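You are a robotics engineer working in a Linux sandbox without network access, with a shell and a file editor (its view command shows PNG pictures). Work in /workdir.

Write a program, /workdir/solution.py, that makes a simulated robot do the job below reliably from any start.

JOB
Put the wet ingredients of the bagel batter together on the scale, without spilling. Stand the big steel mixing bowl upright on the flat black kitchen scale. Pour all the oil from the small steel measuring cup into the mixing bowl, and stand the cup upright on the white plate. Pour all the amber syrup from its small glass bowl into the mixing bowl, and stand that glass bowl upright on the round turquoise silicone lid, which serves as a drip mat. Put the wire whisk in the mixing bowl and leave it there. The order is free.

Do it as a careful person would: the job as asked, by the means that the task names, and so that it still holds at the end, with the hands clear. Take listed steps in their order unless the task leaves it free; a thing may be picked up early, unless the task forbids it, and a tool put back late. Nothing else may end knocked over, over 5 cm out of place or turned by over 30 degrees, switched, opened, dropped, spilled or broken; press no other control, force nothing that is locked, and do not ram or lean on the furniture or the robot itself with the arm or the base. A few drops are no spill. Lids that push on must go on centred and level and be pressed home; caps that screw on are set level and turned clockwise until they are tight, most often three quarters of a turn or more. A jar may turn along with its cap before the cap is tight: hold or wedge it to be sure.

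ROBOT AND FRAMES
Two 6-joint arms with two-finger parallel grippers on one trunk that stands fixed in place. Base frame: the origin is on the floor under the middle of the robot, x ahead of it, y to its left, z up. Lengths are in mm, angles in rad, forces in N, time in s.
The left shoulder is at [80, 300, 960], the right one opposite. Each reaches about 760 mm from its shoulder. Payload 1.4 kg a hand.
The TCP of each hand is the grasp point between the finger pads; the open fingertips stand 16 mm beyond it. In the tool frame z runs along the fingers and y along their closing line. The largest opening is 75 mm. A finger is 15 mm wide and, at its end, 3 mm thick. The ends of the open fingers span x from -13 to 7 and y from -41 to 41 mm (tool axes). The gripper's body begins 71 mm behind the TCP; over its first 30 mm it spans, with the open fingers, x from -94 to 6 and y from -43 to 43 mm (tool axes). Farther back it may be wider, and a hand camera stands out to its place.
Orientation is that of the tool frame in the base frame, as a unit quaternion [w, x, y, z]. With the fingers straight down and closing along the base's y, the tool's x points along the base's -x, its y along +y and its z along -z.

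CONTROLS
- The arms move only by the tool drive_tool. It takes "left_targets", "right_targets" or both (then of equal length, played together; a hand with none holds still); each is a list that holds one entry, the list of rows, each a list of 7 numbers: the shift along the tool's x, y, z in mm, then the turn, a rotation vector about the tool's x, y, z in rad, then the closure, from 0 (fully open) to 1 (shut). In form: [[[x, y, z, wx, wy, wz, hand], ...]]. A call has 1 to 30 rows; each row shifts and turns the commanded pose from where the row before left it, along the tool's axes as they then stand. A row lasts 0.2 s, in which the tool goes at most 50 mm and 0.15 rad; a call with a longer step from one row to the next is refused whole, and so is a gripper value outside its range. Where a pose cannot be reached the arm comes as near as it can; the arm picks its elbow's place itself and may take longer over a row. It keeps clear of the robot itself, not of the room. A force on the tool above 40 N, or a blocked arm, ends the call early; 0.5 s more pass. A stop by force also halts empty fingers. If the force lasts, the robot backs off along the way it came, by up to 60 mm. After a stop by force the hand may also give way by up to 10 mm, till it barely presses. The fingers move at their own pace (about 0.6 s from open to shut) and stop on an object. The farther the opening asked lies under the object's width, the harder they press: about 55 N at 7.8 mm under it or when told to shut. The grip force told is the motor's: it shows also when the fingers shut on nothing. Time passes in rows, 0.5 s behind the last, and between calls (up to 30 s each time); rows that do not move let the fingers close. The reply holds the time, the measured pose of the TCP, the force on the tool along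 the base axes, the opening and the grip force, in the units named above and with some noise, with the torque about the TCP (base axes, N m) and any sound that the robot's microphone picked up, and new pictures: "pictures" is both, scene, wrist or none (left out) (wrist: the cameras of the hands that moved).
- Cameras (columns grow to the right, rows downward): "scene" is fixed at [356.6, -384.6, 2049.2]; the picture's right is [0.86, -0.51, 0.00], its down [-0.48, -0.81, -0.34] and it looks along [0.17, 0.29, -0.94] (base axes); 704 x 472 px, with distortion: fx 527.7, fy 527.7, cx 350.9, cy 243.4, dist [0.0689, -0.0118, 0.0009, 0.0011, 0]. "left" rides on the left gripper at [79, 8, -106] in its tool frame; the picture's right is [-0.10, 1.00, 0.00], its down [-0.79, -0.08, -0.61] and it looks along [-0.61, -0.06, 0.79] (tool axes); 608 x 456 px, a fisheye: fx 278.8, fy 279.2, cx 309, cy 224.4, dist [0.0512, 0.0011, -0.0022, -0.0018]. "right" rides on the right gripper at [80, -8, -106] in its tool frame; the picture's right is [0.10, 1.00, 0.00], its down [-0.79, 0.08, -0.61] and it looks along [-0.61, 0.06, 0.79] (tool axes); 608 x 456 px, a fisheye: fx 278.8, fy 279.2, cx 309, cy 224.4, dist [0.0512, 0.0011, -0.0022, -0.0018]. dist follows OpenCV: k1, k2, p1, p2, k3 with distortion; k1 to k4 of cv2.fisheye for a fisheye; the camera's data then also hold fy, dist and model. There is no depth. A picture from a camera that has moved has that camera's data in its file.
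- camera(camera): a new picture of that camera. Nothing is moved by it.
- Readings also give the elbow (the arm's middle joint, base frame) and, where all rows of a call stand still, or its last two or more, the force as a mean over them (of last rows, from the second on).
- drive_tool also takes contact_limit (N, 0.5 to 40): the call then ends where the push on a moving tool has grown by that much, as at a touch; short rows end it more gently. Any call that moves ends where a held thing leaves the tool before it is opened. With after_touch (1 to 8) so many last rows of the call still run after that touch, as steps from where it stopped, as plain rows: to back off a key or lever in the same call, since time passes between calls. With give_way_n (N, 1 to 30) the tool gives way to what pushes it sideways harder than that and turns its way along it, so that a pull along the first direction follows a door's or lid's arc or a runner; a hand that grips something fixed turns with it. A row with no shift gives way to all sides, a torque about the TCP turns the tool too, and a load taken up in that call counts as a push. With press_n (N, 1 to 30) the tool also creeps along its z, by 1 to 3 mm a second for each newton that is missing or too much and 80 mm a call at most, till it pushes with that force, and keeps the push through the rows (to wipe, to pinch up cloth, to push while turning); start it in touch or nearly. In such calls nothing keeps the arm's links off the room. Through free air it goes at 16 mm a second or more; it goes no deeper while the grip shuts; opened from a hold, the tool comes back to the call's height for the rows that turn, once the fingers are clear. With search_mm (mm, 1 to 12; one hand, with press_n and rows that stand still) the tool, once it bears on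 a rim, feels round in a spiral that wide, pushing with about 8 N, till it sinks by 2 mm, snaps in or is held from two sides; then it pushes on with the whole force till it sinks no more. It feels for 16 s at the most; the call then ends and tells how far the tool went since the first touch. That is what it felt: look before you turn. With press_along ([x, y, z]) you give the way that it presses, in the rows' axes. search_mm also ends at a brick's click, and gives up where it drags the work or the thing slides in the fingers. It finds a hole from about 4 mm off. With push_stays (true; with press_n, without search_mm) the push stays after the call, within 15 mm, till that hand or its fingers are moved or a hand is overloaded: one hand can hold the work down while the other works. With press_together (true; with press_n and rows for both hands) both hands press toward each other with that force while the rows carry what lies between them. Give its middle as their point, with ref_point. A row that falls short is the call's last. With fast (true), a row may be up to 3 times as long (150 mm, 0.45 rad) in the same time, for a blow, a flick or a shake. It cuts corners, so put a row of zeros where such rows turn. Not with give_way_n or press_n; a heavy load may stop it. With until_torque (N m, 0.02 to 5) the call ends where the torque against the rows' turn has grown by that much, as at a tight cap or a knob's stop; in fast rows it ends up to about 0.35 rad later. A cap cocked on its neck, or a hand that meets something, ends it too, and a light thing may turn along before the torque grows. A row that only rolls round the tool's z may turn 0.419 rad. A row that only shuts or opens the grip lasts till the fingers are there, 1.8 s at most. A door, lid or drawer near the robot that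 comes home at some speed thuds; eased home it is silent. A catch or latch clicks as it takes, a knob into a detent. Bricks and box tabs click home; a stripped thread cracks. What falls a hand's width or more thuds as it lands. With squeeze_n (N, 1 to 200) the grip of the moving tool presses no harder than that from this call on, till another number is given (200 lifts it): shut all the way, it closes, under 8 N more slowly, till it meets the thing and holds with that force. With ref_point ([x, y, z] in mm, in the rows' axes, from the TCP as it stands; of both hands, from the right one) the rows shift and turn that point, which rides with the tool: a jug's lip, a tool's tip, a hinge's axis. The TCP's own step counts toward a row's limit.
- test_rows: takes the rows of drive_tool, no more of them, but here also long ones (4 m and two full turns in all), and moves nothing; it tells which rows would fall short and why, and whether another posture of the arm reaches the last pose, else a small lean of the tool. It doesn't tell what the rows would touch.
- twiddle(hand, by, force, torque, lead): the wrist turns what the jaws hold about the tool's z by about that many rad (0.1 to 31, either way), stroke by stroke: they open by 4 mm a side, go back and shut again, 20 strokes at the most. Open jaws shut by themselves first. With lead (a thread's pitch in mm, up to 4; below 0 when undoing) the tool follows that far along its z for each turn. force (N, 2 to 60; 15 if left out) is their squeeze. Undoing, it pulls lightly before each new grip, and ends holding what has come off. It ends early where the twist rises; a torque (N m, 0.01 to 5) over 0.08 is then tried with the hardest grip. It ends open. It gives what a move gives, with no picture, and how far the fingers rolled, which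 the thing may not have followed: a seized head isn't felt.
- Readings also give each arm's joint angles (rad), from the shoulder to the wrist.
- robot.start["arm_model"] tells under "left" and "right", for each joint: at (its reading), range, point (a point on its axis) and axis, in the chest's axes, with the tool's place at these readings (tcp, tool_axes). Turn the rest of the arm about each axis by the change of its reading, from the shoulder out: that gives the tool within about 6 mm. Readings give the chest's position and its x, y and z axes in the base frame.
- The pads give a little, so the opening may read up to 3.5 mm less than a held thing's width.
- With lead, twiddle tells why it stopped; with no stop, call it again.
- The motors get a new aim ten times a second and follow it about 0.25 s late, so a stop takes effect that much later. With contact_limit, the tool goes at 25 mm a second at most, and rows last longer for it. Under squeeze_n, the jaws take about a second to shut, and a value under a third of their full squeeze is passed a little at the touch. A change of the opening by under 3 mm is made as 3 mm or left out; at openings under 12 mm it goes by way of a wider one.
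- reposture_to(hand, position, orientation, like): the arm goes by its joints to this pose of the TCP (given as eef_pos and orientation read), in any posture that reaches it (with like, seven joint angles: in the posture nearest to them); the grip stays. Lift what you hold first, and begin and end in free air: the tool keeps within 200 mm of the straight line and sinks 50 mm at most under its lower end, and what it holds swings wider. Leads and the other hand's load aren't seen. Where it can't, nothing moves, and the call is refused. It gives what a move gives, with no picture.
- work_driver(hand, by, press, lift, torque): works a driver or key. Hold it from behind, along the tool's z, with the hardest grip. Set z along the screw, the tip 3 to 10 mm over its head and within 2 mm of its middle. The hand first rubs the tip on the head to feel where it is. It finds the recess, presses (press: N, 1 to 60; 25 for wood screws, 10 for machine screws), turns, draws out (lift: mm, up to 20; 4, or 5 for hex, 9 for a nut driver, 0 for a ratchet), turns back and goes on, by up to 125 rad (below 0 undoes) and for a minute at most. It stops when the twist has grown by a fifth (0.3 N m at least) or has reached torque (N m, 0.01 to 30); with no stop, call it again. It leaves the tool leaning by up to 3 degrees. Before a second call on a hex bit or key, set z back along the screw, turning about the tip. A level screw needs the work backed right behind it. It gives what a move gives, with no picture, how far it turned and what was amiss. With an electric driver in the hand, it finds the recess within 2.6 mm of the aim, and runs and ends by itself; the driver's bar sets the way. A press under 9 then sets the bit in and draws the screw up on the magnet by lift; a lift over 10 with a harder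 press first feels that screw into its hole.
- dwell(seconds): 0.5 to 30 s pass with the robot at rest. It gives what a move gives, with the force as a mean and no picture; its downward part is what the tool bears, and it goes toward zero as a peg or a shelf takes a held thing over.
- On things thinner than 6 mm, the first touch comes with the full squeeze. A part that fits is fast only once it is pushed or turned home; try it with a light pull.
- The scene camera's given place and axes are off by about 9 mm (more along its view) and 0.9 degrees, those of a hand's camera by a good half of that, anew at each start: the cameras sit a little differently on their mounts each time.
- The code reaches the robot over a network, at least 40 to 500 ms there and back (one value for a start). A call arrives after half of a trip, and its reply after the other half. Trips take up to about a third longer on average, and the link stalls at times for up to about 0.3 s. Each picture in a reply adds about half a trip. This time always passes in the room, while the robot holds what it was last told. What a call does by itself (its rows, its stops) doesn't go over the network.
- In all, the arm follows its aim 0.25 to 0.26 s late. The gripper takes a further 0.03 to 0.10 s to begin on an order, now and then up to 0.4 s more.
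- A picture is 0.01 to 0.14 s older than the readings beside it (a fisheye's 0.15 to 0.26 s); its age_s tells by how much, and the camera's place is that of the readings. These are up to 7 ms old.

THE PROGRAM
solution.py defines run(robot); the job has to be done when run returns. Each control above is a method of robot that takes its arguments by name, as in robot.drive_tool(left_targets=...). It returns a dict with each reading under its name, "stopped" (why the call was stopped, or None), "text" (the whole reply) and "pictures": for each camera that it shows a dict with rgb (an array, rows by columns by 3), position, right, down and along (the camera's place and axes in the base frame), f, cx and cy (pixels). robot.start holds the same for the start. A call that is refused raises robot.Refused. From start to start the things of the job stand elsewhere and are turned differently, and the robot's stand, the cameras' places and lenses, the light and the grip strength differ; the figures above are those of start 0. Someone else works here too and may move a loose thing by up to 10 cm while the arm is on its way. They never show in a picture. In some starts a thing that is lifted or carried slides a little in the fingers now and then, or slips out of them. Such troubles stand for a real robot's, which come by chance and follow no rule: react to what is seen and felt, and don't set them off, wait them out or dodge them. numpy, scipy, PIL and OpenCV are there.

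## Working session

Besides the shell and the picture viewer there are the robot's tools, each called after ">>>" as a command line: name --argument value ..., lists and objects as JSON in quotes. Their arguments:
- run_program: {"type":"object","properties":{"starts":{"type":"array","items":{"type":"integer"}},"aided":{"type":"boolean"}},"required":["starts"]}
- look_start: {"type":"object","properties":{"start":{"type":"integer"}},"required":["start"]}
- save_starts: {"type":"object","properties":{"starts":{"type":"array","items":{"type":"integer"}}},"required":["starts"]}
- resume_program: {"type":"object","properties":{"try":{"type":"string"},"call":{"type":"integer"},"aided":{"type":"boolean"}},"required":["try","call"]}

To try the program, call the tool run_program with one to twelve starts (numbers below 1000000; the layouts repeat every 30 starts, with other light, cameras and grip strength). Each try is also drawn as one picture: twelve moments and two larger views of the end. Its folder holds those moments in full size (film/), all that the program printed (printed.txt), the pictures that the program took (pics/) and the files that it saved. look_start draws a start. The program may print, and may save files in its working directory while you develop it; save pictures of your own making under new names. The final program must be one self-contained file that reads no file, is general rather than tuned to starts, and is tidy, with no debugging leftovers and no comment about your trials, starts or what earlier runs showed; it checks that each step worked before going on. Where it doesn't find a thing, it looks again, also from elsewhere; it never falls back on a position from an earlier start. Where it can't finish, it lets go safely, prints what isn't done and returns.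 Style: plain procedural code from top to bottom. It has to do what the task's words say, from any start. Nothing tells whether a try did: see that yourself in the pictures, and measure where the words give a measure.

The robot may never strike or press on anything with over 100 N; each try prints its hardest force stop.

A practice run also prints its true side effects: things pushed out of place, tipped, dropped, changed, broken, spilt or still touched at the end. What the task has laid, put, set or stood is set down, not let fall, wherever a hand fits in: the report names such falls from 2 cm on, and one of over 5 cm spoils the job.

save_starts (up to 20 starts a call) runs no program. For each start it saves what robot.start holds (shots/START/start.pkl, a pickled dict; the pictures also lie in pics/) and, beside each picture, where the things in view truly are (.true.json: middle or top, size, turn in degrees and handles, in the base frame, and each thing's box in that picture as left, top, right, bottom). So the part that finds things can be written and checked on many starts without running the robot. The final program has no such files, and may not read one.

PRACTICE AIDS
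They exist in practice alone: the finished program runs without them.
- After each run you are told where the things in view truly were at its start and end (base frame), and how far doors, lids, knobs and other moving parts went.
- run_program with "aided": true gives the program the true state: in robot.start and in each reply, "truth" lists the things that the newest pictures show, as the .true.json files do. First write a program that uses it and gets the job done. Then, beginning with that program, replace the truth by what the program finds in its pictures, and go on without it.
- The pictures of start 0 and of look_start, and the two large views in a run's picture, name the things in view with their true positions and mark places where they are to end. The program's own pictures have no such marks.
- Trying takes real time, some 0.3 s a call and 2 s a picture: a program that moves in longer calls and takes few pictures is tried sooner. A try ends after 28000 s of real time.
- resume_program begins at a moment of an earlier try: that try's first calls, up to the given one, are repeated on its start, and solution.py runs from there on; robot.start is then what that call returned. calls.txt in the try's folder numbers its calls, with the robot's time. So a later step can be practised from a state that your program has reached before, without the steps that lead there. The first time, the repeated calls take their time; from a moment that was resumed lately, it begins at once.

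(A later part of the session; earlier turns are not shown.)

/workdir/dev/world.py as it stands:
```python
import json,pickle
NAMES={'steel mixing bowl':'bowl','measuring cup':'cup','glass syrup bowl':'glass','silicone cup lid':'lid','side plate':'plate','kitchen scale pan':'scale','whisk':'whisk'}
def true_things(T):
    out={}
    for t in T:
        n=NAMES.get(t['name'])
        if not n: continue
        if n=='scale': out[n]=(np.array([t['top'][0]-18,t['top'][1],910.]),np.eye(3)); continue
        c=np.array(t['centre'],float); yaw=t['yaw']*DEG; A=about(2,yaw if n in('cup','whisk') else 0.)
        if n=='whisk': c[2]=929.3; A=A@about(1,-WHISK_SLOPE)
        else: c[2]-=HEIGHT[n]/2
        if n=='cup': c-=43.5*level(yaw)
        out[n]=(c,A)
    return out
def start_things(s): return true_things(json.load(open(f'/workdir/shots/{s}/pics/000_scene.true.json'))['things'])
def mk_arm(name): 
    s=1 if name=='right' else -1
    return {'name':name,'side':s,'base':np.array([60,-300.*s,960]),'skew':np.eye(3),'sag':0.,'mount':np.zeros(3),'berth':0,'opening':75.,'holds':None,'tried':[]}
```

```bash
cd /workdir; cat src/d_cam.py src/e_scene.py
```

```text
# ---------------------------------------------------------------- pictures and outlines
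# A view is a picture's dict with "axes" (right, down and along as columns) and "lab" added.

RIM = {"bowl": (124.8, 124.0, 4.2, 1.2), "cup": (37.2, 50.6, 1.8, 1.4), "glass": (40.3, 48.5, 1.7, 1.5),
       "lid": (53.0, 16.0, 4.0, 4.0), "plate": (97.0, 18.0, 2.5, 2.0)}  # radius, height, half width, half depth
FLANK = {"bowl": np.array([[76, 19], [100, 45], [114, 75], [120.5, 110]]),
         "cup": np.array([[35.0, 4], [36.2, 46]]),
         "glass": np.array([[23, 2], [31, 10], [36, 19], [39, 29], [40.5, 43]])}
ARC = 6  # points in a piece of outline


def view_of(picture):
    axes = np.array([picture["right"], picture["down"], picture["along"]], float).T
    lab = cv2.cvtColor(cv2.GaussianBlur(np.asarray(picture["rgb"], np.float32) / 255, (0, 0), 0.6), cv2.COLOR_RGB2Lab)
    shown = np.pad(np.ones(np.subtract(lab.shape[:2], 6), np.float32), 3)
    return dict(picture, position=np.array(picture["position"], float), axes=turn(turn_of(axes)), lab=lab, shown=shown)


def scene_view(bot):
    """A new picture of the scene camera, with the arms marked as not shown."""
    view = view_of(bot["robot"].camera(camera="scene")["pictures"]["scene"])
    view["position"] += bot["scene shift"]
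    for arm in bot["arms"]:
        fingers = placed(finger_balls(grip_width(bot, arm)), *hand_pose(bot, arm))
        for middles, radii in (arm_balls(arm, joints(bot, arm)), fingers):
            sizes = (radii + 14) * view["f"] / norm(middles - view["position"])
            for spot, size in zip(pixels(view, middles), sizes):
                cv2.circle(view["shown"], (int(spot[0]), int(spot[1])), int(size), 0, -1)
    return view


def hand_view(bot, arm):
    """A new picture of a hand's camera at rest, placed where that camera truly is."""
    set_opening(bot, arm, arm["opening"], 1, pictures="wrist")
    view, tool = view_of(bot["readings"]["pictures"][arm["name"]]), hand_pose(bot, arm)
    at, axes = hold_of(arm_chain(arm, joints(bot, arm))[5:], (view["position"], view["axes"]))
    view["position"], view["axes"] = thing_pose((at + arm["mount"], axes), tool)
    hide_fingers(view, tool, grip_width(bot, arm))
    return view


def hide_fingers(view, tool, width):
    finger = np.array([[4, 0, 16], [4, 4, 16], [5, 6, 4], [9, 13, -28], [9, 22, -45], [-40, 0, -36], [-80, 0, -60.0]])
    body = grid([-90, 6], [-45, 45], [-100, -50]).T
    for corners in ((finger + [0, width / 2, 0]) * [1, -1, 1], finger + [0, width / 2, 0], body):
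        cv2.fillConvexPoly(view["shown"], cv2.convexHull(np.int32(pixels(view, tool[0] + corners @ tool[1].T))), 0)


def pixels(view, points):
    """Where points of the base frame show in the picture."""
    x, y, z = np.moveaxis((points - view["position"]) @ view["axes"], -1, 0)
    k = view["dist"]
    if view["model"] == "fisheye":
        radial = np.hypot(x, y) + 1e-9
        angle = np.arctan2(radial, z)
        scale = angle * np.polyval([*k[3::-1], 1], angle**2) / radial
        u, v = x * scale, y * scale
    else:
        x, y = x / z, y / z
        square = x * x + y * y
        scale = np.polyval([k[4], k[1], k[0], 1], np.minimum(square, 2)) + 2 * (k[2] * y + k[3] * x)
        u, v = x * scale + k[3] * square, y * scale + k[2] * square
    return np.stack([view["cx"] + view["f"] * u, view["cy"] + view["fy"] * v], -1)


def read_at(image, spots):
    """The image's values at pixel places; zero outside of it."""
    flat = np.nan_to_num(spots.reshape(-1, 2), nan=-9).astype(np.float32)
    padded = np.pad(flat, ((0, -len(flat) % 512), (0, 0))).reshape(-1, 512, 2)
    values = cv2.remap(image, padded, None, cv2.INTER_LINEAR)
    return values.reshape((-1,) + image.shape[2:])[:len(flat)].reshape(spots.shape[:-1] + image.shape[2:])


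def straight_arcs(corners, pieces):
    """Arcs along the line between two corners (... x 2 x 3)."""
    share = np.linspace(0, 1, pieces * ARC).reshape(pieces, ARC, 1)
    return corners[..., None, :1, :] * (1 - share) + corners[..., None, 1:, :] * share


def outline(name, eye):
    """Arcs of a thing's outline in its own frame, for each eye (eyes x arcs x points x 3); NaN where hidden."""
    if name == "scale":
        sides = np.array([[[-98, 84, 16], [98, 84, 16]], [[109, -73, 16], [109, 73, 16.0]]])
        return straight_arcs(np.vstack([sides, sides * [-1, -1, 1]]), 3).reshape(1, -1, ARC, 3)
    radius, height, width, depth = RIM[name]
    facing, eyes = heading_of(eye)[:, None, None], eye[:, None, None]
    beside = name != "glass" and eye[0, 2] < 1.3 * height
    sweep = np.arccos(min(radius / norm(eye[0, :2]), 0.9)) if beside else np.pi
    outward = level(facing + sweep * np.linspace(-1, 1, 12 * ARC, endpoint=False).reshape(12, ARC))
    rim = radius * outward + height * UP
    aside = unit(np.cross(np.cross(UP, outward), rim - eyes))
    reach = aside * [width, width, depth]
    aside = reach * [width, width, depth] / norm(reach)[..., None] + aside * short_of(norm(reach), norm(rim - eyes) / 480)[..., None]
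    if name not in FLANK or eye[0, 2] > 600:
        return np.concatenate([rim - aside] + [rim + aside] * (name in FLANK), 1)

    def past_rim(points):
        """How far from the middle the lines of sight cross the rim's plane."""
        share = (height - points[..., 2:]) / np.maximum(eyes[..., 2:] - points[..., 2:], 1)
        return norm((points + share * (eyes - points)) * FLAT)[..., None]

    z = np.linspace(FLANK[name][0, 1], FLANK[name][-1, 1], 3 * ARC)
    r = np.interp(z, FLANK[name][:, 1], FLANK[name][:, 0])
    graze = (r - np.gradient(r, z) * (z - eye[:, 2:])) / norm(eye[:, :2])[:, None]
    graze = np.arccos(np.where(np.abs(graze) < 1, graze, np.nan))
    flanks = np.concatenate([r[:, None] * level(facing[:, 0] + side * graze) + z[:, None] * UP for side in (1, -1)], 1)
    flanks = flanks.reshape(-1, 6, ARC, 3)
    arcs = [rim - aside, rim + aside, np.where(past_rim(flanks) > radius, flanks, np.nan)]
    if name == "bowl" and not beside:
        floor = 54.5 * outward + 9 * UP
        arcs.append(np.where(past_rim(floor) < radius - width, floor, np.nan))
    return np.concatenate(arcs, 1)


def slopes_of(view, blur):
    """How steeply the colour changes to the right and downward, with slow changes of the light taken out."""
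    band = cv2.GaussianBlur(view["lab"], (0, 0), blur) - 0.6 * cv2.GaussianBlur(view["lab"], (0, 0), 2 * blur + 1.5)
    band *= np.float32([1.3, 1.95, 1.95]) * np.float32(blur + 1)
    return [cv2.Sobel(band, cv2.CV_32F, *order, scale=1 / 8) for order in ((1, 0), (0, 1))]


def in_picture(view, spots):
    return (read_at(view["shown"], spots) > 0.99).all(-1)


def edge_strength(view, slopes, arcs):
    """How clearly and evenly the picture changes across each arc, from 0 to 1."""
    spots = pixels(view, arcs)
    tangent = unit(np.gradient(spots, axis=-2)).astype(np.float32)
    across, down = (read_at(slope, spots) for slope in slopes)
    over = across * tangent[..., 1:] - down * tangent[..., :1]
    along = across * tangent[..., :1] + down * tangent[..., 1:]
    signal = norm(over.mean(-2))
    noise = np.sqrt((over.var(-2) + (along**2).mean(-2)).sum(-1))
    return np.where(in_picture(view, spots), signal / (signal + noise + 3), 0.2)


def fit_pose(view, name, guess, spread, pivot=None):
    """The pose that fits a thing's outline best near a guess, and how well it does (0 to 1).

    The spread tells how far it may be shifted along the guess's axes (mm), and turned about
    these axes through the pivot (degrees).
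    """
    spread, pivot = np.array(spread, float) * [1, 1, 1, DEG, DEG, DEG], guess[0] if pivot is None else pivot

    def pose(x):
        swing = turn(x[..., 3:] * spread[3:] @ guess[1].T)
        return pivot + apply(swing, guess[0] - pivot) + x[..., :3] * spread[:3] @ guess[1].T, swing @ guess[1]

    def arcs(x):
        at, axes = pose(x)
        return outline(name, apply(inverse(axes), view["position"] - at)) @ inverse(axes)[:, None] + at[:, None, None]

    def fitted(start, blur, share, count):
        slopes = slopes_of(view, blur)
        return search(lambda x: 0.006 * (x**2).sum(-1) - edge_strength(view, slopes, arcs(x)).mean(-1),
                      start, share * (spread > 0), 12, count)

    stages = [(blur, 1.0, 700) for blur in (2.5, 1.6, 1.0)] if view["model"] == "fisheye" else [(1.0, 1.0, 100)]
    best = min((fitted(fitted(np.zeros(6), *stage)[0], 0.7, 0.3, 200) for stage in stages), key=lambda fit: fit[1])[0]
    shown = in_picture(view, pixels(view, arcs(best[None])))
    strength = edge_strength(view, slopes_of(view, 0.7), arcs(best[None]))
    return pose(best), strength[shown].sum() / max(shown.sum(), 0.4 * shown.size)


def fit_handle(view, guess, leeway):
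    """The whisk's pose, most likely within the leeway of a guess, and how well it fits: its handle shows streaks, stone does not."""
    cells = np.stack(np.meshgrid(np.arange(-190, 190, 1.5), np.arange(-130, 130, 1.5), [0.0], indexing="ij"), -1)[:, :, 0]
    best = guess, 0
    for yaw in np.arange(-24, 25, 2) * DEG:
        axes = about(2, yaw) @ guess[1]
        points = guess[0] + guess[1] @ WHISK_HANDLE + cells @ axes.T
        spots = pixels(view, points + 5 * UP)
        free = cv2.erode(np.float32(read_at(view["shown"], spots) > 0.99), np.ones((7, 5)))
        light = np.log(read_at(view["lab"], spots)[..., 0] + 10)
        along, across = (cv2.blur(np.abs(cv2.Sobel(light, -1, *order)), (3, 5)) for order in ((0, 1), (1, 0)))
        streak = free * (across - along) / (across + along + 0.1)
        strip = cv2.blur(streak, (7, 73))
        beside = np.maximum(np.roll(strip, 13, 1), np.roll(strip, -13, 1)).clip(0)
        behind = np.roll(cv2.blur(streak, (11, 13)), 47, 0)
        score = cv2.blur(streak + 0.28 * (1 - free), (11, 73)) - 0.5 * beside - 0.2 * behind - 0.15 * (norm(cells) > 1.5 * leeway)
        score *= points[..., 0] > COUNTER_EDGE + 15
        if score.max() > best[1]:
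            best = (points.reshape(-1, 3)[score.argmax()] - axes @ WHISK_HANDLE, axes), score.max()
    return best


def calibrate_mount(bot, arm):
    """Find from the open fingers in its picture how far a hand's camera sits off its given place."""
    back = np.linspace(1, 44, 3 * ARC).reshape(3, ARC)
    outer = np.stack([4 + 0.1 * back, np.interp(back, [0, 12, 44], [3.95, 5.1, 11.2]), 16 - back], -1)
    inner = np.stack([0.5 - 0.75 * back, 0 * back - 0.7, 16 - back], -1)
    best = 0
    for posture in (PARKED, PARKED - [0, 0, 0, 0.5, 0, 0], PARKED + [0.7, 0, 0, 0, 0, 0]):
        follow(bot, arm, posture)
        view, (position, axes) = hand_view(bot, arm), hand_pose(bot, arm)
        view["shown"][3:-3, 3:-3] = 1
        finger = np.vstack([outer, inner]) + [0, grip_width(bot, arm) / 2, 0]
        edges, slopes = np.vstack([finger, finger * [1, -1, 1]]), slopes_of(view, 1.0)
        shift, cost = search(lambda x: -edge_strength(view, slopes, position + (edges + x[:, None, None]) @ axes.T).mean(-1),
                             np.zeros(3), np.full(3, 6), 12, 400)
        if -cost > best:
            best, arm["mount"] = -cost, arm["mount"] - shift
        if best > 0.65:
            break
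    follow(bot, arm, PARKED)


# ---------------------------------------------------------------- finding things from above

CELL = 3.0
MAP = np.stack(np.meshgrid(np.arange(300, 930, CELL), np.arange(-850, 850, CELL), [0.0], indexing="ij"), -1)[:, :, 0]
PATTERN = {  # cue, its height, the band that shows it, the band around it that does not
    "bowl": ("steel", 122, (92, 116), (122, 140)), "scale": ("dark", 16, (-90, -5), (5, 18)),
    "plate": ("white", 16, (0, 92), (106, 118)), "lid": ("teal", 18, (0, 50), (62, 72)),
    "glass": ("amber", 17, (0, 27), (38, 50)), "cup": ("olive", 18, (0, 24), (45, 56)),
}
LEAST_MATCH = {"bowl": 0.45, "scale": 0.45, "plate": 0.45, "lid": 0.7, "glass": 0.5, "cup": 0.78, "whisk": 0.65}
CLEAR_OUTLINE = 0.33


def ramp(value, low, high):
    return np.clip((value - low) / (high - low), 0, 1)


def cues_of(view):
    """Images of how well each pixel matches a kind of surface, judged against the counter."""
    stone = pixels(view, MAP[40:180:2, 160:400:2] + COUNTER * UP)
    stone = stone[read_at(view["shown"], stone) > 0.99]
    base = np.median(read_at(view["lab"], stone), axis=0)
    light = view["lab"][..., 0] / base[0]
    a, b = ((view["lab"][..., i] - base[i] * light) * 62 / base[0] for i in (1, 2))
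    rough = np.sqrt(cv2.GaussianBlur((light - cv2.GaussianBlur(light, (0, 0), 1.5))**2, (0, 0), 1.5))
    smooth = ramp(rough / np.median(read_at(rough, stone)), 0.7, 0.35)
    dark = ramp(light, 0.85, 0.6)
    cues = {"dark": dark, "steel": np.maximum(dark, smooth) if view["model"] == "fisheye" else dark,
            "white": smooth * ramp(light, 1.0, 1.12), "teal": ramp(-a - 0.3 * b, 4, 11),
            "amber": ramp(b, 28, 42), "olive": ramp(b - 1.5 * a, 5, 13) * ramp(b, 48, 38),
            "grey": ramp(np.hypot(a, b), 16, 10), "stone": 1 - smooth, "light": light}
    return {name: cue.astype(np.float32) for name, cue in cues.items()}


def free_cells(view, things, height):
    """Cells of the map at this height which neither the arms nor the things hide."""
    free = cv2.erode(read_at(view["shown"], pixels(view, MAP + height * UP)), np.ones((3, 3))) > 0.99
    for name, (at, axes) in things.items():
        top = at[2] + HEIGHT[name]
        if top >= height and name != "whisk":
            share = (view["position"][2] - top) / (view["position"][2] - height)
            local = (view["position"] * (1 - share) + MAP * share - at) * FLAT @ axes + UP * (HEIGHT[name] - 1)
            free &= norm(local[..., :2]) > RADIUS[name] + 2 if name != "scale" else distance_to(name, local) > 2
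    return free


def best_cell(view, scores, near, farthest):
    """Middle, index and score of the best cell of a stack of maps: on the counter, well in view, and near a place if one is given."""
    allowed = (MAP[..., 0] > COUNTER_EDGE - 10) & (MAP[..., 0] < farthest)
    if view["model"] == "fisheye":
        allowed &= norm(MAP + COUNTER * UP - view["position"]) < 560
    if near is not None:
        allowed &= norm((MAP - near) * FLAT) < 220
    scores = np.where(allowed, scores, -1)
    index, row, column = np.unravel_index(scores.argmax(), scores.shape)
    return MAP[row, column], index, scores.max()


def mean_over(image, cells):
    """For each cell of a map, the mean over a pattern of cells around it."""
    return cv2.filter2D(np.float32(image), -1, np.float32(cells / cells.sum()))


def pattern_cells(yaw):
    steps = np.arange(-66, 67) * CELL
    return np.stack(np.meshgrid(steps, steps, indexing="ij"), -1) @ about(2, yaw)[:2, :2]


def find_by_surface(view, cues, name, others, near):
    """A thing's rough pose and how well it matches, by a patch of its colour and size."""
    cue, height, *bands = PATTERN[name]
    floor = COUNTER if near is None else near[2]
    free = free_cells(view, others, floor + height)
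    image = free * read_at(cues[cue], pixels(view, MAP + (floor + height) * UP))
    yaws, scores = np.arange(-30, 31, 6) * DEG if name == "scale" else np.zeros(1), []
    for yaw in yaws:
        out = box_distance(np.abs(pattern_cells(yaw)) - SCALE_HALF) if name == "scale" else norm(pattern_cells(yaw))
        parts = [(out >= low) & (out < high) for low, high in bands]
        inside, around = (mean_over(image, part) / (0.3 + 0.7 * mean_over(free, part)) for part in parts)
        scores.append(inside - around)
    at, index, score = best_cell(view, np.array(scores), near, BACK_ROW - 10)
    return (at + floor * UP, about(2, yaws[index])), score


def find_whisk(view, cues, others, near):
    """The whisk's handle is a bright, even bar on speckled stone; its wires streak on from one end."""
    light, grey = (read_at(cues[cue], pixels(view, MAP + (COUNTER + 14) * UP)) for cue in ("light", "grey"))
    free = free_cells(view, others, COUNTER + 14)
    bright = grey * ramp(100 * light / (cv2.medianBlur(np.uint8(np.clip(100 * light, 0, 255)), 21) + 1.0), 1.0, 1.2)
    slope = np.stack([cv2.Sobel(light, -1, 0, 1), cv2.Sobel(light, -1, 1, 0)], -1)
    slope /= np.median(norm(slope[40:180][free[40:180]]))
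    yaws, scores = np.arange(0, 180, 3) * DEG, []
    for yaw in yaws:
        lengthwise, crosswise = np.moveaxis(np.abs(slope @ about(2, yaw)[:2, :2]), -1, 0)
        bar = np.where(free, bright + ramp(lengthwise, 0.7, 0.1), 0.8)
        streak = free * grey * (crosswise - lengthwise) / (crosswise + lengthwise + 0.5)
        along, across = np.moveaxis(pattern_cells(yaw), -1, 0)
        middle, short = np.abs(across) < 4.5, np.abs(along) < 56
        left, right = (mean_over(bar, short & (np.abs(across - aside) < 6)) for aside in (19, -19))
        ends = mean_over(bar, middle & (np.abs(np.abs(along) - 69) < 7))
        handle = 0.5 * mean_over(bar, middle & short) - 0.4 * np.maximum(left, right) - 0.1 * ends
        for way in (1, -1):
            wires = mean_over(streak, np.abs(across) < np.interp(way * along, [64, 170, 198], [6, 28, 20], 0, 0))
            scores.append(handle + 2 * np.minimum(wires, 0.17))
    at, index, score = best_cell(view, np.array(scores), near, 720)
    yaw = yaws[index // 2] + np.pi * (index % 2)
    return (at + 78 * level(yaw) + (COUNTER + WHISK_HEIGHT) * UP, about(2, yaw) @ about(1, -WHISK_SLOPE)), score


def find_by_rim(view, name, others, last):
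    """A small vessel's pose by its rim, and how clearly that shows; away from the last pose it has to be clearer."""
    near = (norm((MAP - last[0]) * FLAT) < 130) & (MAP[..., 0] < max(BACK_ROW - 20, last[0][0] + 10))
    at = standing(others, name, (MAP[near], last[1]))[0]
    rim = at[:, None, None] + outline(name, view["position"] - last[0][None])
    clarity = edge_strength(view, slopes_of(view, 1.0), rim).mean(-1) - 0.08 * ramp(norm(at - last[0]), 12, 40)
    clarity *= free_cells(view, without(others, TARGET[name]), COUNTER + 10)[near]
    return (at[clarity.argmax()], last[1]), clarity.max()


def find_spot(view, things):
    """The nearest bare stone where the mixing bowl is out of the arm's way to the glass and the lid, or None."""
    base = min(BASES.values(), key=lambda base: norm(things["lid"][0] - base))
    cells = MAP + COUNTER * UP
    stone = read_at(cues_of(view)["stone"] * view["shown"], pixels(view, cells))
    stone[norm(cells - things["bowl"][0]) < 150] = 1
    good = (mean_over(stone, norm(pattern_cells(0)) < 100) > 0.8) & (MAP[..., 0] > COUNTER_EDGE + 110) & (norm(cells - base) < 600)
    for name, (at, axes) in without(things, "bowl").items():
        good &= distance_to(name, (cells - at) @ axes) > 120
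        if name in ("glass", "lid"):
            good &= np.abs((cells - base) @ np.cross(UP, unit((at - base) * FLAT))) > 200
    return min(cells[good], key=lambda cell: norm(cell - things["bowl"][0]), default=None)


def find_bar(view, hub, edge, shifts):
    """The heading in which a bar with this edge stands out from a hub, and how clearly it shows."""
    yaws, shifts = grid(np.arange(0, 360, 2) * DEG, shifts)
    arcs = straight_arcs(np.array([edge, np.multiply(edge, [1, -1, 1])]), 3).reshape(-1, ARC, 3)
    arcs = (arcs + shifts[:, None, None, None] * [0, 1, 0]) @ inverse(about(2, yaws))[:, None]
    strength = edge_strength(view, slopes_of(view, 0.7), hub + arcs).mean(-1)
    return yaws[strength.argmax()], strength.max()


def leaning_whisk(bowl, heading, roll=0.0):
    """The whisk's pose with its wires on the mixing bowl's floor and its handle on the rim."""
    axes = about(2, heading) @ about(1, WHISK_LEAN) @ about(0, roll)
    return bowl + 32 * level(heading) + 32 * UP - axes @ WHISK_BALLOON, axes


def find_small_vessel(bot, view, cues, name, others):
    """The cup's or the glass's rough pose, or None: by its liquid or, where that is gone or drowned by glare, by its rim."""
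    last = bot["things"].get(name)
    pose, match = find_by_surface(view, cues, name, others, last and last[0])
    if match > LEAST_MATCH[name]:
        bot["emptied"].discard(name)
        return pose
    if not last and view["model"] == "fisheye":
        return None
    glaring = {key: np.maximum(cue, ramp(cues["light"], 1.25, 1.4)) for key, cue in cues.items()}
    pose, clarity = find_by_rim(view, name, others, last or find_by_surface(view, glaring, name, others, None)[0])
    return pose if clarity > CLEAR_OUTLINE + (0 if last else 0.15) else None


def find(bot, view, cues, name):
    """A thing's pose in a view from above, or None if it does not show."""
    things = bot["things"]
    held = {arm["holds"]: thing_pose(arm["hold"], hand_pose(bot, arm)) for arm in bot["arms"] if arm["holds"]}
    others, near = without({**things, **held}, name), things[name][0] if name in things else None
    if name == "whisk":
        if near is not None and near[2] > COUNTER + 40 and "bowl" in things and view["model"] != "fisheye":
            heading, clarity = find_bar(view, things["bowl"][0], [[72, 9, 108], [158, 9, 163]], np.arange(-18, 19, 6))
            if clarity > CLEAR_OUTLINE:
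                return leaning_whisk(things["bowl"][0], heading + np.pi)
        pose, match = find_whisk(view, cues, others, near if near is not None and near[2] < COUNTER + 40 else None)
        return pose if match > LEAST_MATCH[name] else None
    if name in DRAIN_TIME:
        pose = find_small_vessel(bot, view, cues, name, others)
        if pose is None or any(norm(pose[0] - others[other][0]) < 70 for other in others if other in DRAIN_TIME):
            return None
    else:
        pose, match = find_by_surface(view, cues, name, others, near)
        if match < LEAST_MATCH[name]:
            return None
    at, axes = fit_pose(view, name, standing(things, name, pose), (6, 6, 0, 0, 0, 3 * (name == "scale")))[0]
    return at, about(2, find_bar(view, at, [[50, 8, 50], [118, 9, 50]], [0])[0]) if name == "cup" else axes
```

```bash
cd /workdir; cat src/f_plan.py
```

```text
# ---------------------------------------------------------------- planning grips, rests and pours

WALL = {"bowl": (123.0, 21 * DEG, 26), "cup": (36.5, 2 * DEG, 13), "glass": (39.5, 7 * DEG, 13)}  # radius, flare, depth
OPENING = {"bowl": 62.0, "cup": 46.0, "glass": 48.0, "whisk": 56.0}
BEARABLE_LEAN = {"bowl": 2 * DEG, "cup": 5 * DEG, "glass": 8 * DEG}
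POUR_TILTS = {"cup": (33, 54, 76, 97, 118, 18), "glass": (42, 61, 80, 99, 118, 18)}  # degrees; nothing flows before the first
POUR_RADIUS = 90.0
RISES = (0, 35, 75)


def pinch(name, thing, side, x):
    """Tool poses that pinch a vessel's wall, the holds that come of it, and how awkward they are.

    The fingers run along the wall, one way or the other by `side`. x holds the heading from the
    pinch to the vessel's middle, the fingers' dip, and their lean, twist and shift against the wall.
    """
    radius, flare, depth = WALL[name]
    heading, dip, lean, twist, shift = np.moveaxis(x[..., :5], -1, 0)
    inward, cos, sin = level(heading), np.cos(dip)[..., None], np.sin(dip)[..., None]
    down, along = inward * np.sin(flare) - UP * np.cos(flare), side * np.cross(inward, UP)
    ahead, under = cos * along + sin * down, cos * down - sin * along
    axes = np.stack([under, np.cross(ahead, under), ahead], -1)
    pivot = thing[0] + UP * HEIGHT[name] - radius * inward + depth / 3 * down
    lever = depth * (2 / 3 * down + 0.45 * along * cos / np.maximum(sin, 0.3)) - 16 * ahead
    swing = about(2, twist) @ turn(side * along * lean[..., None])
    pose = pivot + apply(swing, lever + 30 * shift[..., None] * axes[..., 1]), swing @ axes
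    awkward = (lean**2 + twist**2) / BEARABLE_LEAN[name]**2 + (dip / DEG - 33)**2 / 36 + 36 * shift**2
    return pose, hold_of((pivot + lever, axes), thing), awkward


def handle_grip(name, thing, side, x):
    """As pinch, for the whisk's handle; x holds the fingers' slant along it and their roll about it."""
    slant, roll = x[..., 0], x[..., 1]
    axes = thing[1] @ about(0, roll) @ about(1, slant) @ np.diag([-side, side, -1.0])
    pose = thing[0] + thing[1] @ WHISK_GRIP - 6 * axes[..., 2], axes
    return pose, hold_of(pose, thing), (slant / DEG / 12)**2 + (roll / DEG / 5)**2


def grip_of(name, thing, side, x):
    return (handle_grip if name == "whisk" else pinch)(name, thing, side, x)


def sinking_cost(arm, things, name, pose, front=None):
    """What speaks against tool poses that are reached from above; the light mixing bowl gets a wide berth."""
    q, cost = strain(arm, pose, things, front, 24, RISES)
    if name == "bowl":
        return cost
    balls = arm_balls(arm, np.stack([raised(arm, q, rise) for rise in RISES]))
    return cost + 4 * short_of(gap(*balls, {"bowl": things["bowl"]}, False).min(0), 26 if name == "whisk" else 16)


def grip_cost(arm, things, name, pose):
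    """What speaks against these tool poses for a grip; the fingers need play on their way down."""
    fingers, radii = placed(finger_balls(OPENING[name]), *pose)
    room = gap(fingers, radii, without(things, name), counter=name != "whisk")
    cost = sinking_cost(arm, things, name, pose) + 4 * short_of(room, 5) + 0.5 * short_of(room, 15)
    if name == "whisk":
        return cost
    play = gap(fingers + np.arange(0, 36, 7)[:, None, None, None] * UP, radii, {name: things[name]}, False).min(0)
    return cost + 4 * short_of(play, 7) + 0.7 * short_of(play, 12)


def rest_of(name, things, y):
    """Poses of a thing in its place and their awkwardness; y holds its heading, then its shift and tilt, or the whisk's roll."""
    if name == "whisk":
        return leaning_whisk(things["bowl"][0], y[..., 0], y[..., 1]), (y[..., 1] / DEG / 25)**2
    shift, tilt = (np.concatenate([part, 0 * part[..., :1]], -1) for part in (60 * y[..., 1:3], 0.3 * y[..., 3:5]))
    rest = seat_of(things, name) + shift, turn(tilt) @ about(2, y[..., 0])
    return rest, (norm(shift) / 4)**2 + (norm(tilt) / DEG / 2)**2


def drawn_back(pose):
    """Tool poses with the fingers drawn off the whisk; lifted straight up, they might scoop its handle."""
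    return pose[0] - 65 * pose[1][..., 2], pose[1]


def rest_cost(arm, things, name, hold, y):
    rest, awkward = rest_of(name, things, y)
    poses = [holding_pose(hold, *rest)]
    poses += [drawn_back(poses[0])] * (name == "whisk")
    cost = sum(sinking_cost(arm, without(things, name), name, pose, finger_balls(OPENING[name])) for pose in poses)
    room = gap(*placed(shell_balls(name), *rest), without(things, name, TARGET[name]), False)
    return cost + awkward + 4 * short_of(room, 6) + 0.3 * short_of(room, 30)


def plan_grip(things, name, arm, side, guess=None):
    """The parameters and the cost of the best grip from which the thing can also be put in its place."""
    def cost(x):
        pose, hold, awkward = grip_of(name, things[name], side, x)
        stray = 0 if guess is None else 60 * ((x - guess)[:, :5]**2).sum(-1)
        return awkward + stray + grip_cost(arm, things, name, pose) + rest_cost(arm, things, name, hold, x[:, 5:])

    if guess is not None:
        return search(cost, guess, np.full(10, 0.06))
    facing = heading_of(things[name][0] - arm["base"]) + side * np.pi / 2
    first, second = ([0], [0]) if name == "whisk" else (facing + np.array([-0.8, -0.4, 0, 0.4]) * side, [0.55])
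    starts = grid(first, second, [0], [0], [0], np.arange(0, 6.2, 0.3), [0], [0], [0], [0]).T
    return search(cost, starts, np.full(10, 0.2), 18, 300)


def choose_grip(arms, things, name):
    """Cost, arm, side and parameters of the best grip.

    A vessel has to pour from it, best of all inward. A grip that has failed gives way to others.
    """
    options = [(250, None, None, None)]
    for arm, side in itertools.product(arms, (1, -1)):
        if max(norm(things[place][0] - arm["base"]) for place in (name, TARGET[name])) < 900:
            x, cost = plan_grip(things, name, arm, side)
            cost += 3 * arm["tried"].count((name, side))**2
            if name in POUR_TILTS and cost < options[0][0]:
                off = plan_pour(without(things, name), dict(arm, holds=name, hold=grip_of(name, things[name], side, x)[1]))[1]
                cost += 5 * (side != arm["side"]) + short_of(45, off) + 50 * short_of(POUR_RADIUS - 5, off)
            options.append((cost + norm(things[name][0] - arm["base"]) / 100, arm, side, x))
    return min(options, key=lambda option: option[0])


def plan_rest(things, arm, guess=None):
    """Parameters and joint angles that put the held thing in its place."""
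    name, hold = arm["holds"], arm["hold"]
    starts = grid(np.arange(0, 6.2, 0.15), [0], [0], [0], [0]).T if guess is None else guess
    y = search(lambda y: rest_cost(arm, things, name, hold, y) + (0 if guess is None else 60 * ((y - guess)**2).sum(-1)),
               starts, np.full(5, 0.15 if guess is None else 0.05))[0]
    return y, solve_arm(arm, *holding_pose(hold, *rest_of(name, things, y)[0]))[0]


def plan_aloft(things, arm, pose, height):
    """Joint angles that hold a thing upright so high above a pose, or nearer by if that is too far."""
    def lifted(y):
        goal = pose[0] + height * UP + y[..., 1:] * [100, 100, height], about(2, y[..., 0]) @ pose[1]
        q, cost = strain(arm, holding_pose(arm["hold"], *goal), things, finger_balls(12))
        return q, cost + 4 * short_of(gap(*placed(shell_balls(arm["holds"]), *goal), things, False), min(height, 15))

    y = search(lambda y: lifted(y)[1] + 15 * (y**2).sum(-1) + 100 * short_of(y[:, 3], 0), np.zeros(4), np.full(4, 0.4))[0]
    return lifted(y)[0]


def plan_look(things, arm, name, spot, distance, steepness, near):
    """Joint angles near the given ones from which the hand's camera has a free view of a thing at a spot."""
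    front, banking = front_balls(arm), tool_pose(arm, near)[1][2, 1]
    aside = -0.25 * np.sign(arm["hold"][0][1]) if arm["holds"] else 0
    shares, in_the_way = np.linspace(0.1, 0.8, 12), without(things, name, "scale", "whisk")

    def cost(q):
        position, axes = tool_pose(arm, q)
        eye = position + axes @ [80, 0, -106]
        sight = spot - eye
        x, y, z = apply(inverse(axes), unit(sight)).T
        aim = (np.arctan2(-x, z) / DEG - 19)**2 / 9 + ((y - aside) / 0.15)**2 + ((axes[:, 2, 1] - banking) / 0.08)**2
        slant = short_of(np.arcsin(-unit(sight)[:, 2]) / DEG, steepness)**2 / 4
        blocked = short_of(gap(eye[:, None] + shares[:, None] * sight[:, None], 12 + 40 * shares, in_the_way, False), 0)
        return (4 * strain(arm, (position, axes), things, front, 40)[1] + aim + slant + 2 * blocked
                + ((norm(sight) - distance) / 20)**2 + (norm((q - near) * LEVERS) / 80)**2)

    return search(cost, near, np.full(6, 0.3), 16, 240)[0]


def plan_pour(things, arm):
    """Joint angles that tip the held vessel ever farther, and how far its lip strays from the mixing bowl's middle."""
    name, hold, bowl, front = arm["holds"], arm["hold"], things["bowl"][0], front_balls(arm)
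    away = heading_of(hold[1].T @ hold[0])

    def tipped(tilt, plan):
        """A plan holds the lip's place on the rim, the heading of the pour and the lip's position."""
        axes = about(2, plan[..., 1]) @ about(1, tilt * DEG) @ about(2, -plan[..., 0])
        lip = RADIUS[name] * level(plan[..., 0]) + HEIGHT[name] * UP
        pose = holding_pose(hold, plan[..., 2:] - apply(axes, lip), axes)
        q, cost = strain(arm, pose, things, front, 30)
        return q, cost + 0.3 * short_of(placed(front, *pose)[0][..., 2].min(-1), bowl[2] + HEIGHT["bowl"] + 22)

    def cost(plan):
        off = norm((plan[:, 2:] + 12 * level(plan[:, 1]) - bowl) * FLAT)
        change = (((plan - before) / [0.1, 0.1, 12, 12, 12])**2).sum(-1)
        return (4 * tipped(tilt, plan)[1] + 40 * short_of(1.0, np.abs(plan[:, 0] - away))
                + (off / (12 if tilt > 30 else 40))**2 + 0.15 * plan[:, 4] + (1 if plans else 0.1) * change)

    plans = {}
    for tilt in POUR_TILTS[name]:
        facing = heading_of(bowl - arm["base"]) + away - heading_of(hold[1][2])
        before = plans[min(plans, key=lambda other: abs(other - tilt))] if plans else np.r_[away, facing, bowl + 180 * UP]
        plans[tilt] = search(cost, before, [0.3, 0.3, 30, 30, 20], 16, 240)[0]
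    stops = np.array([tipped(tilt, plans[tilt])[0] for tilt in sorted(plans)])
    off = max(norm((plan[2:] - bowl) * FLAT) for tilt, plan in plans.items() if tilt > 30)
    return stops, off if room_around(arm, stops, things, front).min() > 4 else np.inf
```

```bash
cd /workdir; cat src/g_job.py
```

```text
# ---------------------------------------------------------------- keeping track of the things

FAR_OUTLINE = {"bowl": 0.36, "cup": 0.37, "glass": 0.42, "lid": 0.46, "plate": 0.46}
NEAR_OUTLINE = {"cup": 0.33, "glass": 0.3, "lid": 0.42, "plate": 0.38}
FAINT_OUTLINE = 0.3  # enough for a vessel that the scene camera shows in the same place
LEAST_WIDTH = 1.5
HOLD_SPREAD = {"bowl": (5, 5, 10, 9, 9, 0), "cup": (4, 4, 5, 7, 7, 0), "glass": (3, 3, 4, 5, 5, 0)}
GRIP_WIDTHS = {"bowl": (4, 22), "cup": (LEAST_WIDTH, 15), "glass": (LEAST_WIDTH, 15), "whisk": (16, 26)}


def look(bot, view, *names):
    """Renew the places of those things that show in a view; returns the names of those that do not."""
    cues, hidden = cues_of(view), []
    for name in names:
        pose = find(bot, view, cues, name)
        if pose is None:
            hidden.append(name)
        else:
            bot["things"][name] = pose
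    return hidden


def look_from_hands(bot, name):
    """Look for a thing with the hands' cameras, first where it was seen last. If it is still there, that truer place stands."""
    things, last = bot["things"], bot["things"].get(name)
    for spot in ([last[0]] if last else []) + list(grid([470, 700], [-360, -120, 120, 360], [COUNTER]).T):
        arm = min(bot["arms"], key=lambda arm: norm(spot - arm["base"]))
        near = np.r_[arm["side"] * heading_of(spot - arm["base"]), 0.4, 1.5, 1.1, PARKED[4:]]
        travel(bot, arm, plan_look(things, arm, name, spot, 400, 58, near))
        hidden = look(bot, hand_view(bot, arm), name)
        park(bot, arm)
        if not hidden:
            if last and norm(things[name][0] - last[0]) < 35:
                things[name] = last
            return True
        things.pop(name, None)
    return False


def survey(bot):
    """With both arms parked, find all things anew, but for a target that is covered by what stands on it."""
    covered = [TARGET[name] for name, pose in bot["things"].items() if name in PROFILE and on_target(pose)]
    for name in look(bot, scene_view(bot), *without(LEAST_MATCH, *covered)):
        if name not in bot["lost"] and not look_from_hands(bot, name):
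            bot["lost"].add(name)
        if name in bot["lost"]:
            bot["things"].pop(name, None)


def check_place(bot, name):
    """Make sure from above that a thing has not been moved; tells whether it shows at all."""
    before = bot["things"][name]
    hidden = look(bot, scene_view(bot), name)
    if norm((bot["things"][name][0] - before[0]) * FLAT) > 20:
        raise Setback(f"the {name} has been moved")
    bot["things"][name] = before
    return not hidden


def sight(bot, arm, name, spread, least):
    """Fit a standing thing's outline in the hand's picture, after a check from above.

    Its height and uprightness are known, so they tell how the hand truly lies. What is left over
    corrects the thing's place, and with it all that the scene camera has given.
    """
    seen = check_place(bot, name)
    view, (position, tool), guess = hand_view(bot, arm), hand_pose(bot, arm), bot["things"][name]
    (at, axes), clarity = fit_pose(view, name, guess, spread, position)
    if clarity > (FAINT_OUTLINE if seen and name in PROFILE else least):
        righting = turn(np.cross(axes[:, 2], UP))
        shift = position + righting @ (at - position) - guess[0]
        arm["skew"], arm["sag"] = arm["skew"] @ tool.T @ righting @ tool, arm["sag"] + shift[2]
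        bot["scene shift"] = bot["scene shift"] + shift * FLAT
        bot["things"].update({other: (pose[0] + shift * FLAT, pose[1]) for other, pose in bot["things"].items()})
    elif not seen:
        raise Setback(f"the {name} does not show where it was")


def sight_whisk(bot, arm, least, leeway):
    """Correct the whisk's place from the hand's picture."""
    before = bot["things"]["whisk"]
    pose, match = fit_handle(hand_view(bot, arm), before, leeway)
    if match < least or norm(pose[0] - before[0] + (pose[1] - before[1]) @ WHISK_GRIP) > leeway:
        raise Setback("the whisk does not show where it was")
    bot["things"]["whisk"] = pose


def sight_from_afar(bot, arm, name, q):
    """On the way to these joint angles, stop where the hand's camera shows a thing well, and sight it."""
    things, (at, axes) = bot["things"], bot["things"][name]
    if name == "whisk":
        travel(bot, arm, plan_look(things, arm, name, at + axes @ WHISK_HANDLE, 240, 55, raised(arm, q, 110)))
        sight_whisk(bot, arm, 0.48, 150)
    else:
        top, steepness = at + HEIGHT[name] * UP, 54 if name == "bowl" else 33
        travel(bot, arm, plan_look(things, arm, name, top, 150 + 1.3 * RADIUS[name], steepness, raised(arm, q, 90)))
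        sight(bot, arm, name, (16, 16, 6, 3, 3, 0), FAR_OUTLINE[name])


def sight_from_near(bot, arm, name):
    """Sight a thing once more from just above it. The mixing bowl is too big for that, and it hides the scale."""
    if name == "whisk":
        sight_whisk(bot, arm, 0.45, 30)
    elif name == "bowl":
        check_place(bot, name)
    elif name != "scale":
        sight(bot, arm, name, (6, 6, 7, 1.5, 1.5, 0), NEAR_OUTLINE[name])


def in_hand(bot, arm):
    return arm["holds"] is not None and grip_width(bot, arm) > LEAST_WIDTH


def well_gripped(bot, arm):
    least, most = GRIP_WIDTHS[arm["holds"]]
    return least < grip_width(bot, arm) < most


def check_hold(bot, arm):
    if not in_hand(bot, arm):
        raise Setback(f"the {arm['holds']} has slipped out of the hand")


def measure_hold(bot, arm):
    """Correct a vessel's hold from pictures, since it may turn or slide between the fingers."""
    name = arm["holds"]
    check_hold(bot, arm)
    if name == "whisk":
        return
    view, tool = hand_view(bot, arm), hand_pose(bot, arm)
    pose, clarity = fit_pose(view, name, thing_pose(arm["hold"], tool), HOLD_SPREAD[name], tool[0])
    if name == "bowl":
        pose, clarity = fit_pose(scene_view(bot), name, pose, (12, 12, 0, 0, 0, 0))
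    if clarity > CLEAR_OUTLINE:
        arm["hold"] = hold_of(tool, pose)


def grip_depth(arm):
    """How far the fingertips reach down the wall of the held vessel."""
    at, axes = arm["hold"]
    return HEIGHT[arm["holds"]] - ([0, 0, 16] - at) @ axes[:, 2]


# ---------------------------------------------------------------- taking, pouring and putting


def hover(bot, arm, q):
    height = {None: 50, "bowl": 55}.get(arm["holds"], 35)
    travel(bot, arm, raised(arm, q, height + 5))
    settle(bot, arm, raised(arm, q, height), 4)


def let_go(bot, arm):
    """Open the fingers, and note where the thing is left."""
    name, pose = arm["holds"], thing_pose(arm["hold"], hand_pose(bot, arm))
    arm["holds"], bot["things"][name] = None, pose if name == "whisk" else standing(bot["things"], name, pose)
    set_opening(bot, arm, OPENING[name], 5)


def set_down(bot, arm, q):
    """From just above these joint angles, lower the held thing, give its weight over and let go."""
    settle(bot, arm, raised(arm, q, 25), 3)
    check_hold(bot, arm)
    lower(bot, arm, tool_pose(arm, q)[0][2], 6)
    follow(bot, arm, raised(arm, joints(bot, arm), -16), 0.25)
    let_go(bot, arm)


def take(bot, name):
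    """Grip a thing and lift it; returns the arm that holds it."""
    things = bot["things"]
    arm, side, x = choose_grip(bot["arms"], things, name)[1:]
    if arm is None:
        raise Setback(f"the {name} is out of reach")

    def grip(guess=None):
        x[:] = plan_grip(things, name, arm, side, guess)[0]
        return solve_arm(arm, *grip_of(name, things[name], side, x)[0])[0]

    arm["tried"].append((name, side))
    set_opening(bot, arm, OPENING[name], 1)
    sight_from_afar(bot, arm, name, grip(x.copy()))
    hover(bot, arm, grip())
    sight_from_near(bot, arm, name)
    settle(bot, arm, raised(arm, grip(x.copy()), 40))
    lower(bot, arm, grip_of(name, things[name], side, x)[0][0][2] - 25 * (name == "whisk"))
    if name == "whisk":
        sight_whisk(bot, arm, 0.35, 20)
    pose, hold, _ = grip_of(name, things[name], side, x)
    missed = hand_pose(bot, arm)[0] - pose[0]
    if missed[2] > (25 if name == "whisk" else 9):
        arm["berth"] = min(arm["berth"] + 4, 8)
        raise Setback(f"the fingers did not get down around the {name}")
    arm["holds"], arm["hold"] = name, (hold[0] - pose[1].T @ missed * [1, 0, name != "whisk"], hold[1])
    arm["taken from"] = things.pop(name)
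    set_opening(bot, arm, 0, 5)
    if not well_gripped(bot, arm):
        let_go(bot, arm)
        raise Setback(f"the fingers missed the {name}")
    lift = np.array([raised(arm, arm["aim"], 25), plan_aloft(things, arm, arm["taken from"], 65)])
    follow(bot, arm, raised(arm, lift, LOAD_SAG[name]), 0.35)
    measure_hold(bot, arm)
    if not well_gripped(bot, arm) or name in WALL and grip_depth(arm) < 0.3 * WALL[name][2]:
        raise Setback(f"the {name} hangs by its very edge")
    return arm


def pour(bot, arm):
    """Tip the held vessel over the mixing bowl, let it drain and right it again."""
    name = arm["holds"]
    look(bot, scene_view(bot), "bowl")
    stops, off = plan_pour(bot["things"], arm)
    if off > POUR_RADIUS:
        raise Setback(f"there is no safe way to pour from the {name}")
    travel(bot, arm, stops[0])
    settle(bot, arm, stops[0], 6)
    check_place(bot, "bowl")
    check_hold(bot, arm)
    stops += arm["aim"] - stops[0]
    try:
        follow(bot, arm, stops[1:], 0.25)
        bot["readings"] = bot["robot"].dwell(seconds=DRAIN_TIME[name])
        bot["emptied"].add(name)
    finally:
        follow(bot, arm, stops[norm((stops - arm["aim"]) * LEVERS).argmin()::-1], 0.5)


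def put(bot, arm):
    """Set the held thing down in its place."""
    things, name, target = bot["things"], arm["holds"], TARGET[arm["holds"]]
    check_hold(bot, arm)
    if not on_target(arm["taken from"]):
        look(bot, scene_view(bot), target)
    if name != "bowl":
        sight_from_afar(bot, arm, target, plan_rest(things, arm)[1])
        measure_hold(bot, arm)
    plan, rest = plan_rest(things, arm)
    hover(bot, arm, rest)
    sight_from_near(bot, arm, target)
    measure_hold(bot, arm)
    set_down(bot, arm, plan_rest(things, arm, plan)[1])
    arm["tried"].clear()
    if name == "whisk":
        follow(bot, arm, solve_arm(arm, *drawn_back(tool_pose(arm, arm["aim"])))[0], 0.3)


def deliver(bot, arm):
    """Empty the held thing if it is to pour, and put it in its place; both are tried up to three times."""
    for _ in range(3):
        try:
            if is_full(bot, arm["holds"]):
                pour(bot, arm)
            put(bot, arm)
        except Setback as trouble:
            print("Setback:", trouble)
        if not in_hand(bot, arm):
            return


def clear_hands(bot):
    """Set back what could not be delivered, draw the fingers off and park the arms."""
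    for arm in bot["arms"]:
        if in_hand(bot, arm):
            back = plan_aloft(bot["things"], arm, arm["taken from"], 0)
            hover(bot, arm, back)
            set_down(bot, arm, back)
        if arm["holds"]:
            let_go(bot, arm)
        if norm(arm["aim"] - PARKED) > 0.01:
            follow(bot, arm, raised(arm, arm["aim"], 75), 0.4)
            park(bot, arm)


# ---------------------------------------------------------------- the job

STEPS = {"bowl": "stand the mixing bowl on the scale", "glass": "pour the syrup and stand its bowl on the lid",
         "cup": "pour the oil and stand its cup on the plate", "whisk": "put the whisk in the mixing bowl"}


def new_bot(robot):
    bot = {"robot": robot, "readings": robot.start, "arms": [], "things": {}, "scene shift": np.zeros(3),
           "emptied": set(), "lost": set(), "tries": dict.fromkeys(STEPS, 0)}
    for name, side in (("left", -1), ("right", 1)):
        arm = {"name": name, "side": side, "base": BASES[name], "skew": np.eye(3), "sag": USUAL_SAG,
               "mount": np.zeros(3), "berth": 0, "opening": FULL_OPENING, "holds": None, "tried": []}
        bot["arms"].append(dict(arm, aim=joints(bot, arm)))
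    return bot


def get_ready(bot, arm):
    """Draw an arm back from the counter, then up and out of the scene camera's view."""
    follow(bot, arm, [arm["aim"] + [0, -0.25, 0.25, 0, 0, 0], np.r_[arm["aim"][0], PARKED[1:]], PARKED])
    calibrate_mount(bot, arm)
    anchor(bot, arm, PARKED)


def open_steps(bot):
    return [name for name in STEPS if not in_place(bot["things"], name) or is_full(bot, name)]


def workable_steps(bot):
    return [name for name in open_steps(bot) if bot["tries"][name] < 6 and {"bowl", name, TARGET[name]} <= set(bot["things"])]


def make_way(bot):
    """If on the scale the mixing bowl hampers the grip on the glass, it has to wait on the counter until that is done."""
    things = bot["things"]
    if "glass" not in workable_steps(bot) or "scale" not in things:
        things.pop("spot", None)
    elif "spot" not in things:
        places = things["bowl"][0] if in_place(things, "bowl") else seat_of(things, "bowl"), find_spot(scene_view(bot), things)
        if places[1] is not None:
            on_scale, aside = (choose_grip(bot["arms"], dict(things, bowl=(at, np.eye(3))), "glass")[0] for at in places)
            if aside + 15 < on_scale:
                things["spot"] = places[1], np.eye(3)


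def run(robot):
    bot = new_bot(robot)
    for arm in bot["arms"]:
        try:
            get_ready(bot, arm)
        except (Setback, robot.Refused) as trouble:
            print("Setback:", trouble)
    for _ in range(28):
        try:
            clear_hands(bot)
            survey(bot)
            make_way(bot)
            if not workable_steps(bot):
                break
            name = workable_steps(bot)[0]
            bot["tries"][name] += 1
            deliver(bot, take(bot, name))
        except (Setback, robot.Refused) as trouble:
            print("Setback:", trouble)
    bot["things"].pop("spot", None)
    for name in open_steps(bot):
        print("Not done:", STEPS[name])
    if not open_steps(bot):
        print("All four steps are done.")
```

```bash
cd /workdir; ls runs | tail -15; sed -n 1,200p runs/044_start73/calls.txt | cut -c1-200 | sed -n 25,82p; cat dev/lib.py | head -80
```

```text
039_start67
039_start68
042_start66
043_start66
044_start107
044_start111
044_start126
044_start136
044_start62
044_start71
044_start73
044_start80
044_start81
044_start82
044_start83
25 84.8 s drive_tool
26 86.8 s drive_tool
27 89.9 s drive_tool
28 90.7 s drive_tool
29 94.0 s camera
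30 94.4 s camera
31 100.3 s drive_tool
32 101.9 s drive_tool
33 102.7 s drive_tool
34 106.3 s camera
35 109.2 s drive_tool
36 110.6 s drive_tool
37 112.0 s drive_tool
38 113.2 s drive_tool
39 114.4 s drive_tool
40 115.6 s drive_tool
41 116.8 s drive_tool
42 118.1 s drive_tool
43 119.3 s drive_tool
44 120.9 s drive_tool
45 122.1 s drive_tool
46 123.2 s drive_tool
47 124.2 s drive_tool
48 125.2 s drive_tool
49 126.2 s drive_tool
50 127.2 s drive_tool
51 128.2 s drive_tool
52 129.1 s reposture_to
53 129.2 s camera
54 132.7 s drive_tool
55 134.1 s drive_tool
56 135.4 s drive_tool
57 136.4 s drive_tool
58 137.2 s drive_tool
59 140.2 s camera
60 142.6 s drive_tool
61 143.6 s drive_tool
62 144.6 s drive_tool
63 145.6 s drive_tool
64 146.6 s drive_tool
65 147.8 s drive_tool
66 148.8 s drive_tool
67 149.9 s drive_tool
68 150.9 s drive_tool
69 152.5 s drive_tool
70 153.9 s drive_tool
71 155.3 s drive_tool
72 156.4 s drive_tool
73 157.4 s drive_tool
74 158.4 s drive_tool
75 161.0 s drive_tool
76 162.7 s drive_tool
77 165.1 s drive_tool
78 169.7 s drive_tool
79 170.7 s reposture_to
80 170.8 s camera
81 175.8 s camera
82 206.8 s drive_tool
import glob,sys,os,time
for f in sorted(glob.glob('/workdir/src/*.py')): exec(compile(open(f).read(),f,'exec'))
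exec(open('/workdir/dev/world.py').read())
np.set_printoptions(precision=1,suppress=True,linewidth=170)
def logs(run,s="*"): return pickle.load(open(glob.glob(f"/workdir/runs/{run:03d}_start{s}/log.pkl")[0],"rb"))
def unpack(v):
    w=view_of(v); return dict(v,lab=w['lab'],shown=np.unpackbits(v['shown'])[:w['shown'].size].reshape(w['shown'].shape).astype(np.float32))
def start(s): return pickle.load(open(f'/workdir/shots/{s}/start.pkl','rb'))
def canvas(view,k=1): return cv2.resize(np.ascontiguousarray(view['rgb'][...,::-1]),None,fx=k,fy=k,interpolation=cv2.INTER_CUBIC)
def dots(im,view,P,col,k=1):
    for u,v in pixels(view,P).reshape(-1,2):
        if abs(u)<3000 and abs(v)<3000: cv2.circle(im,(int(round((u+.5)*k-.5)),int(round((v+.5)*k-.5))),0 if k==1 else 1,col,-1)
def ring(at,r,z,n=90): return at+UP*z+r*level(np.linspace(0,2*np.pi,n,endpoint=False))
def montage(ims,n,out='/workdir/dev/m0.png'):
    ims=list(ims)
    while len(ims)%n: ims.append(np.zeros_like(ims[0]))
    cv2.imwrite(out,np.vstack([np.hstack(ims[i:i+n]) for i in range(0,len(ims),n)]))
def label(im,t): im=np.ascontiguousarray(im); cv2.putText(im,t,(4,14),0,0.5,(0,0,255),1); return im
```

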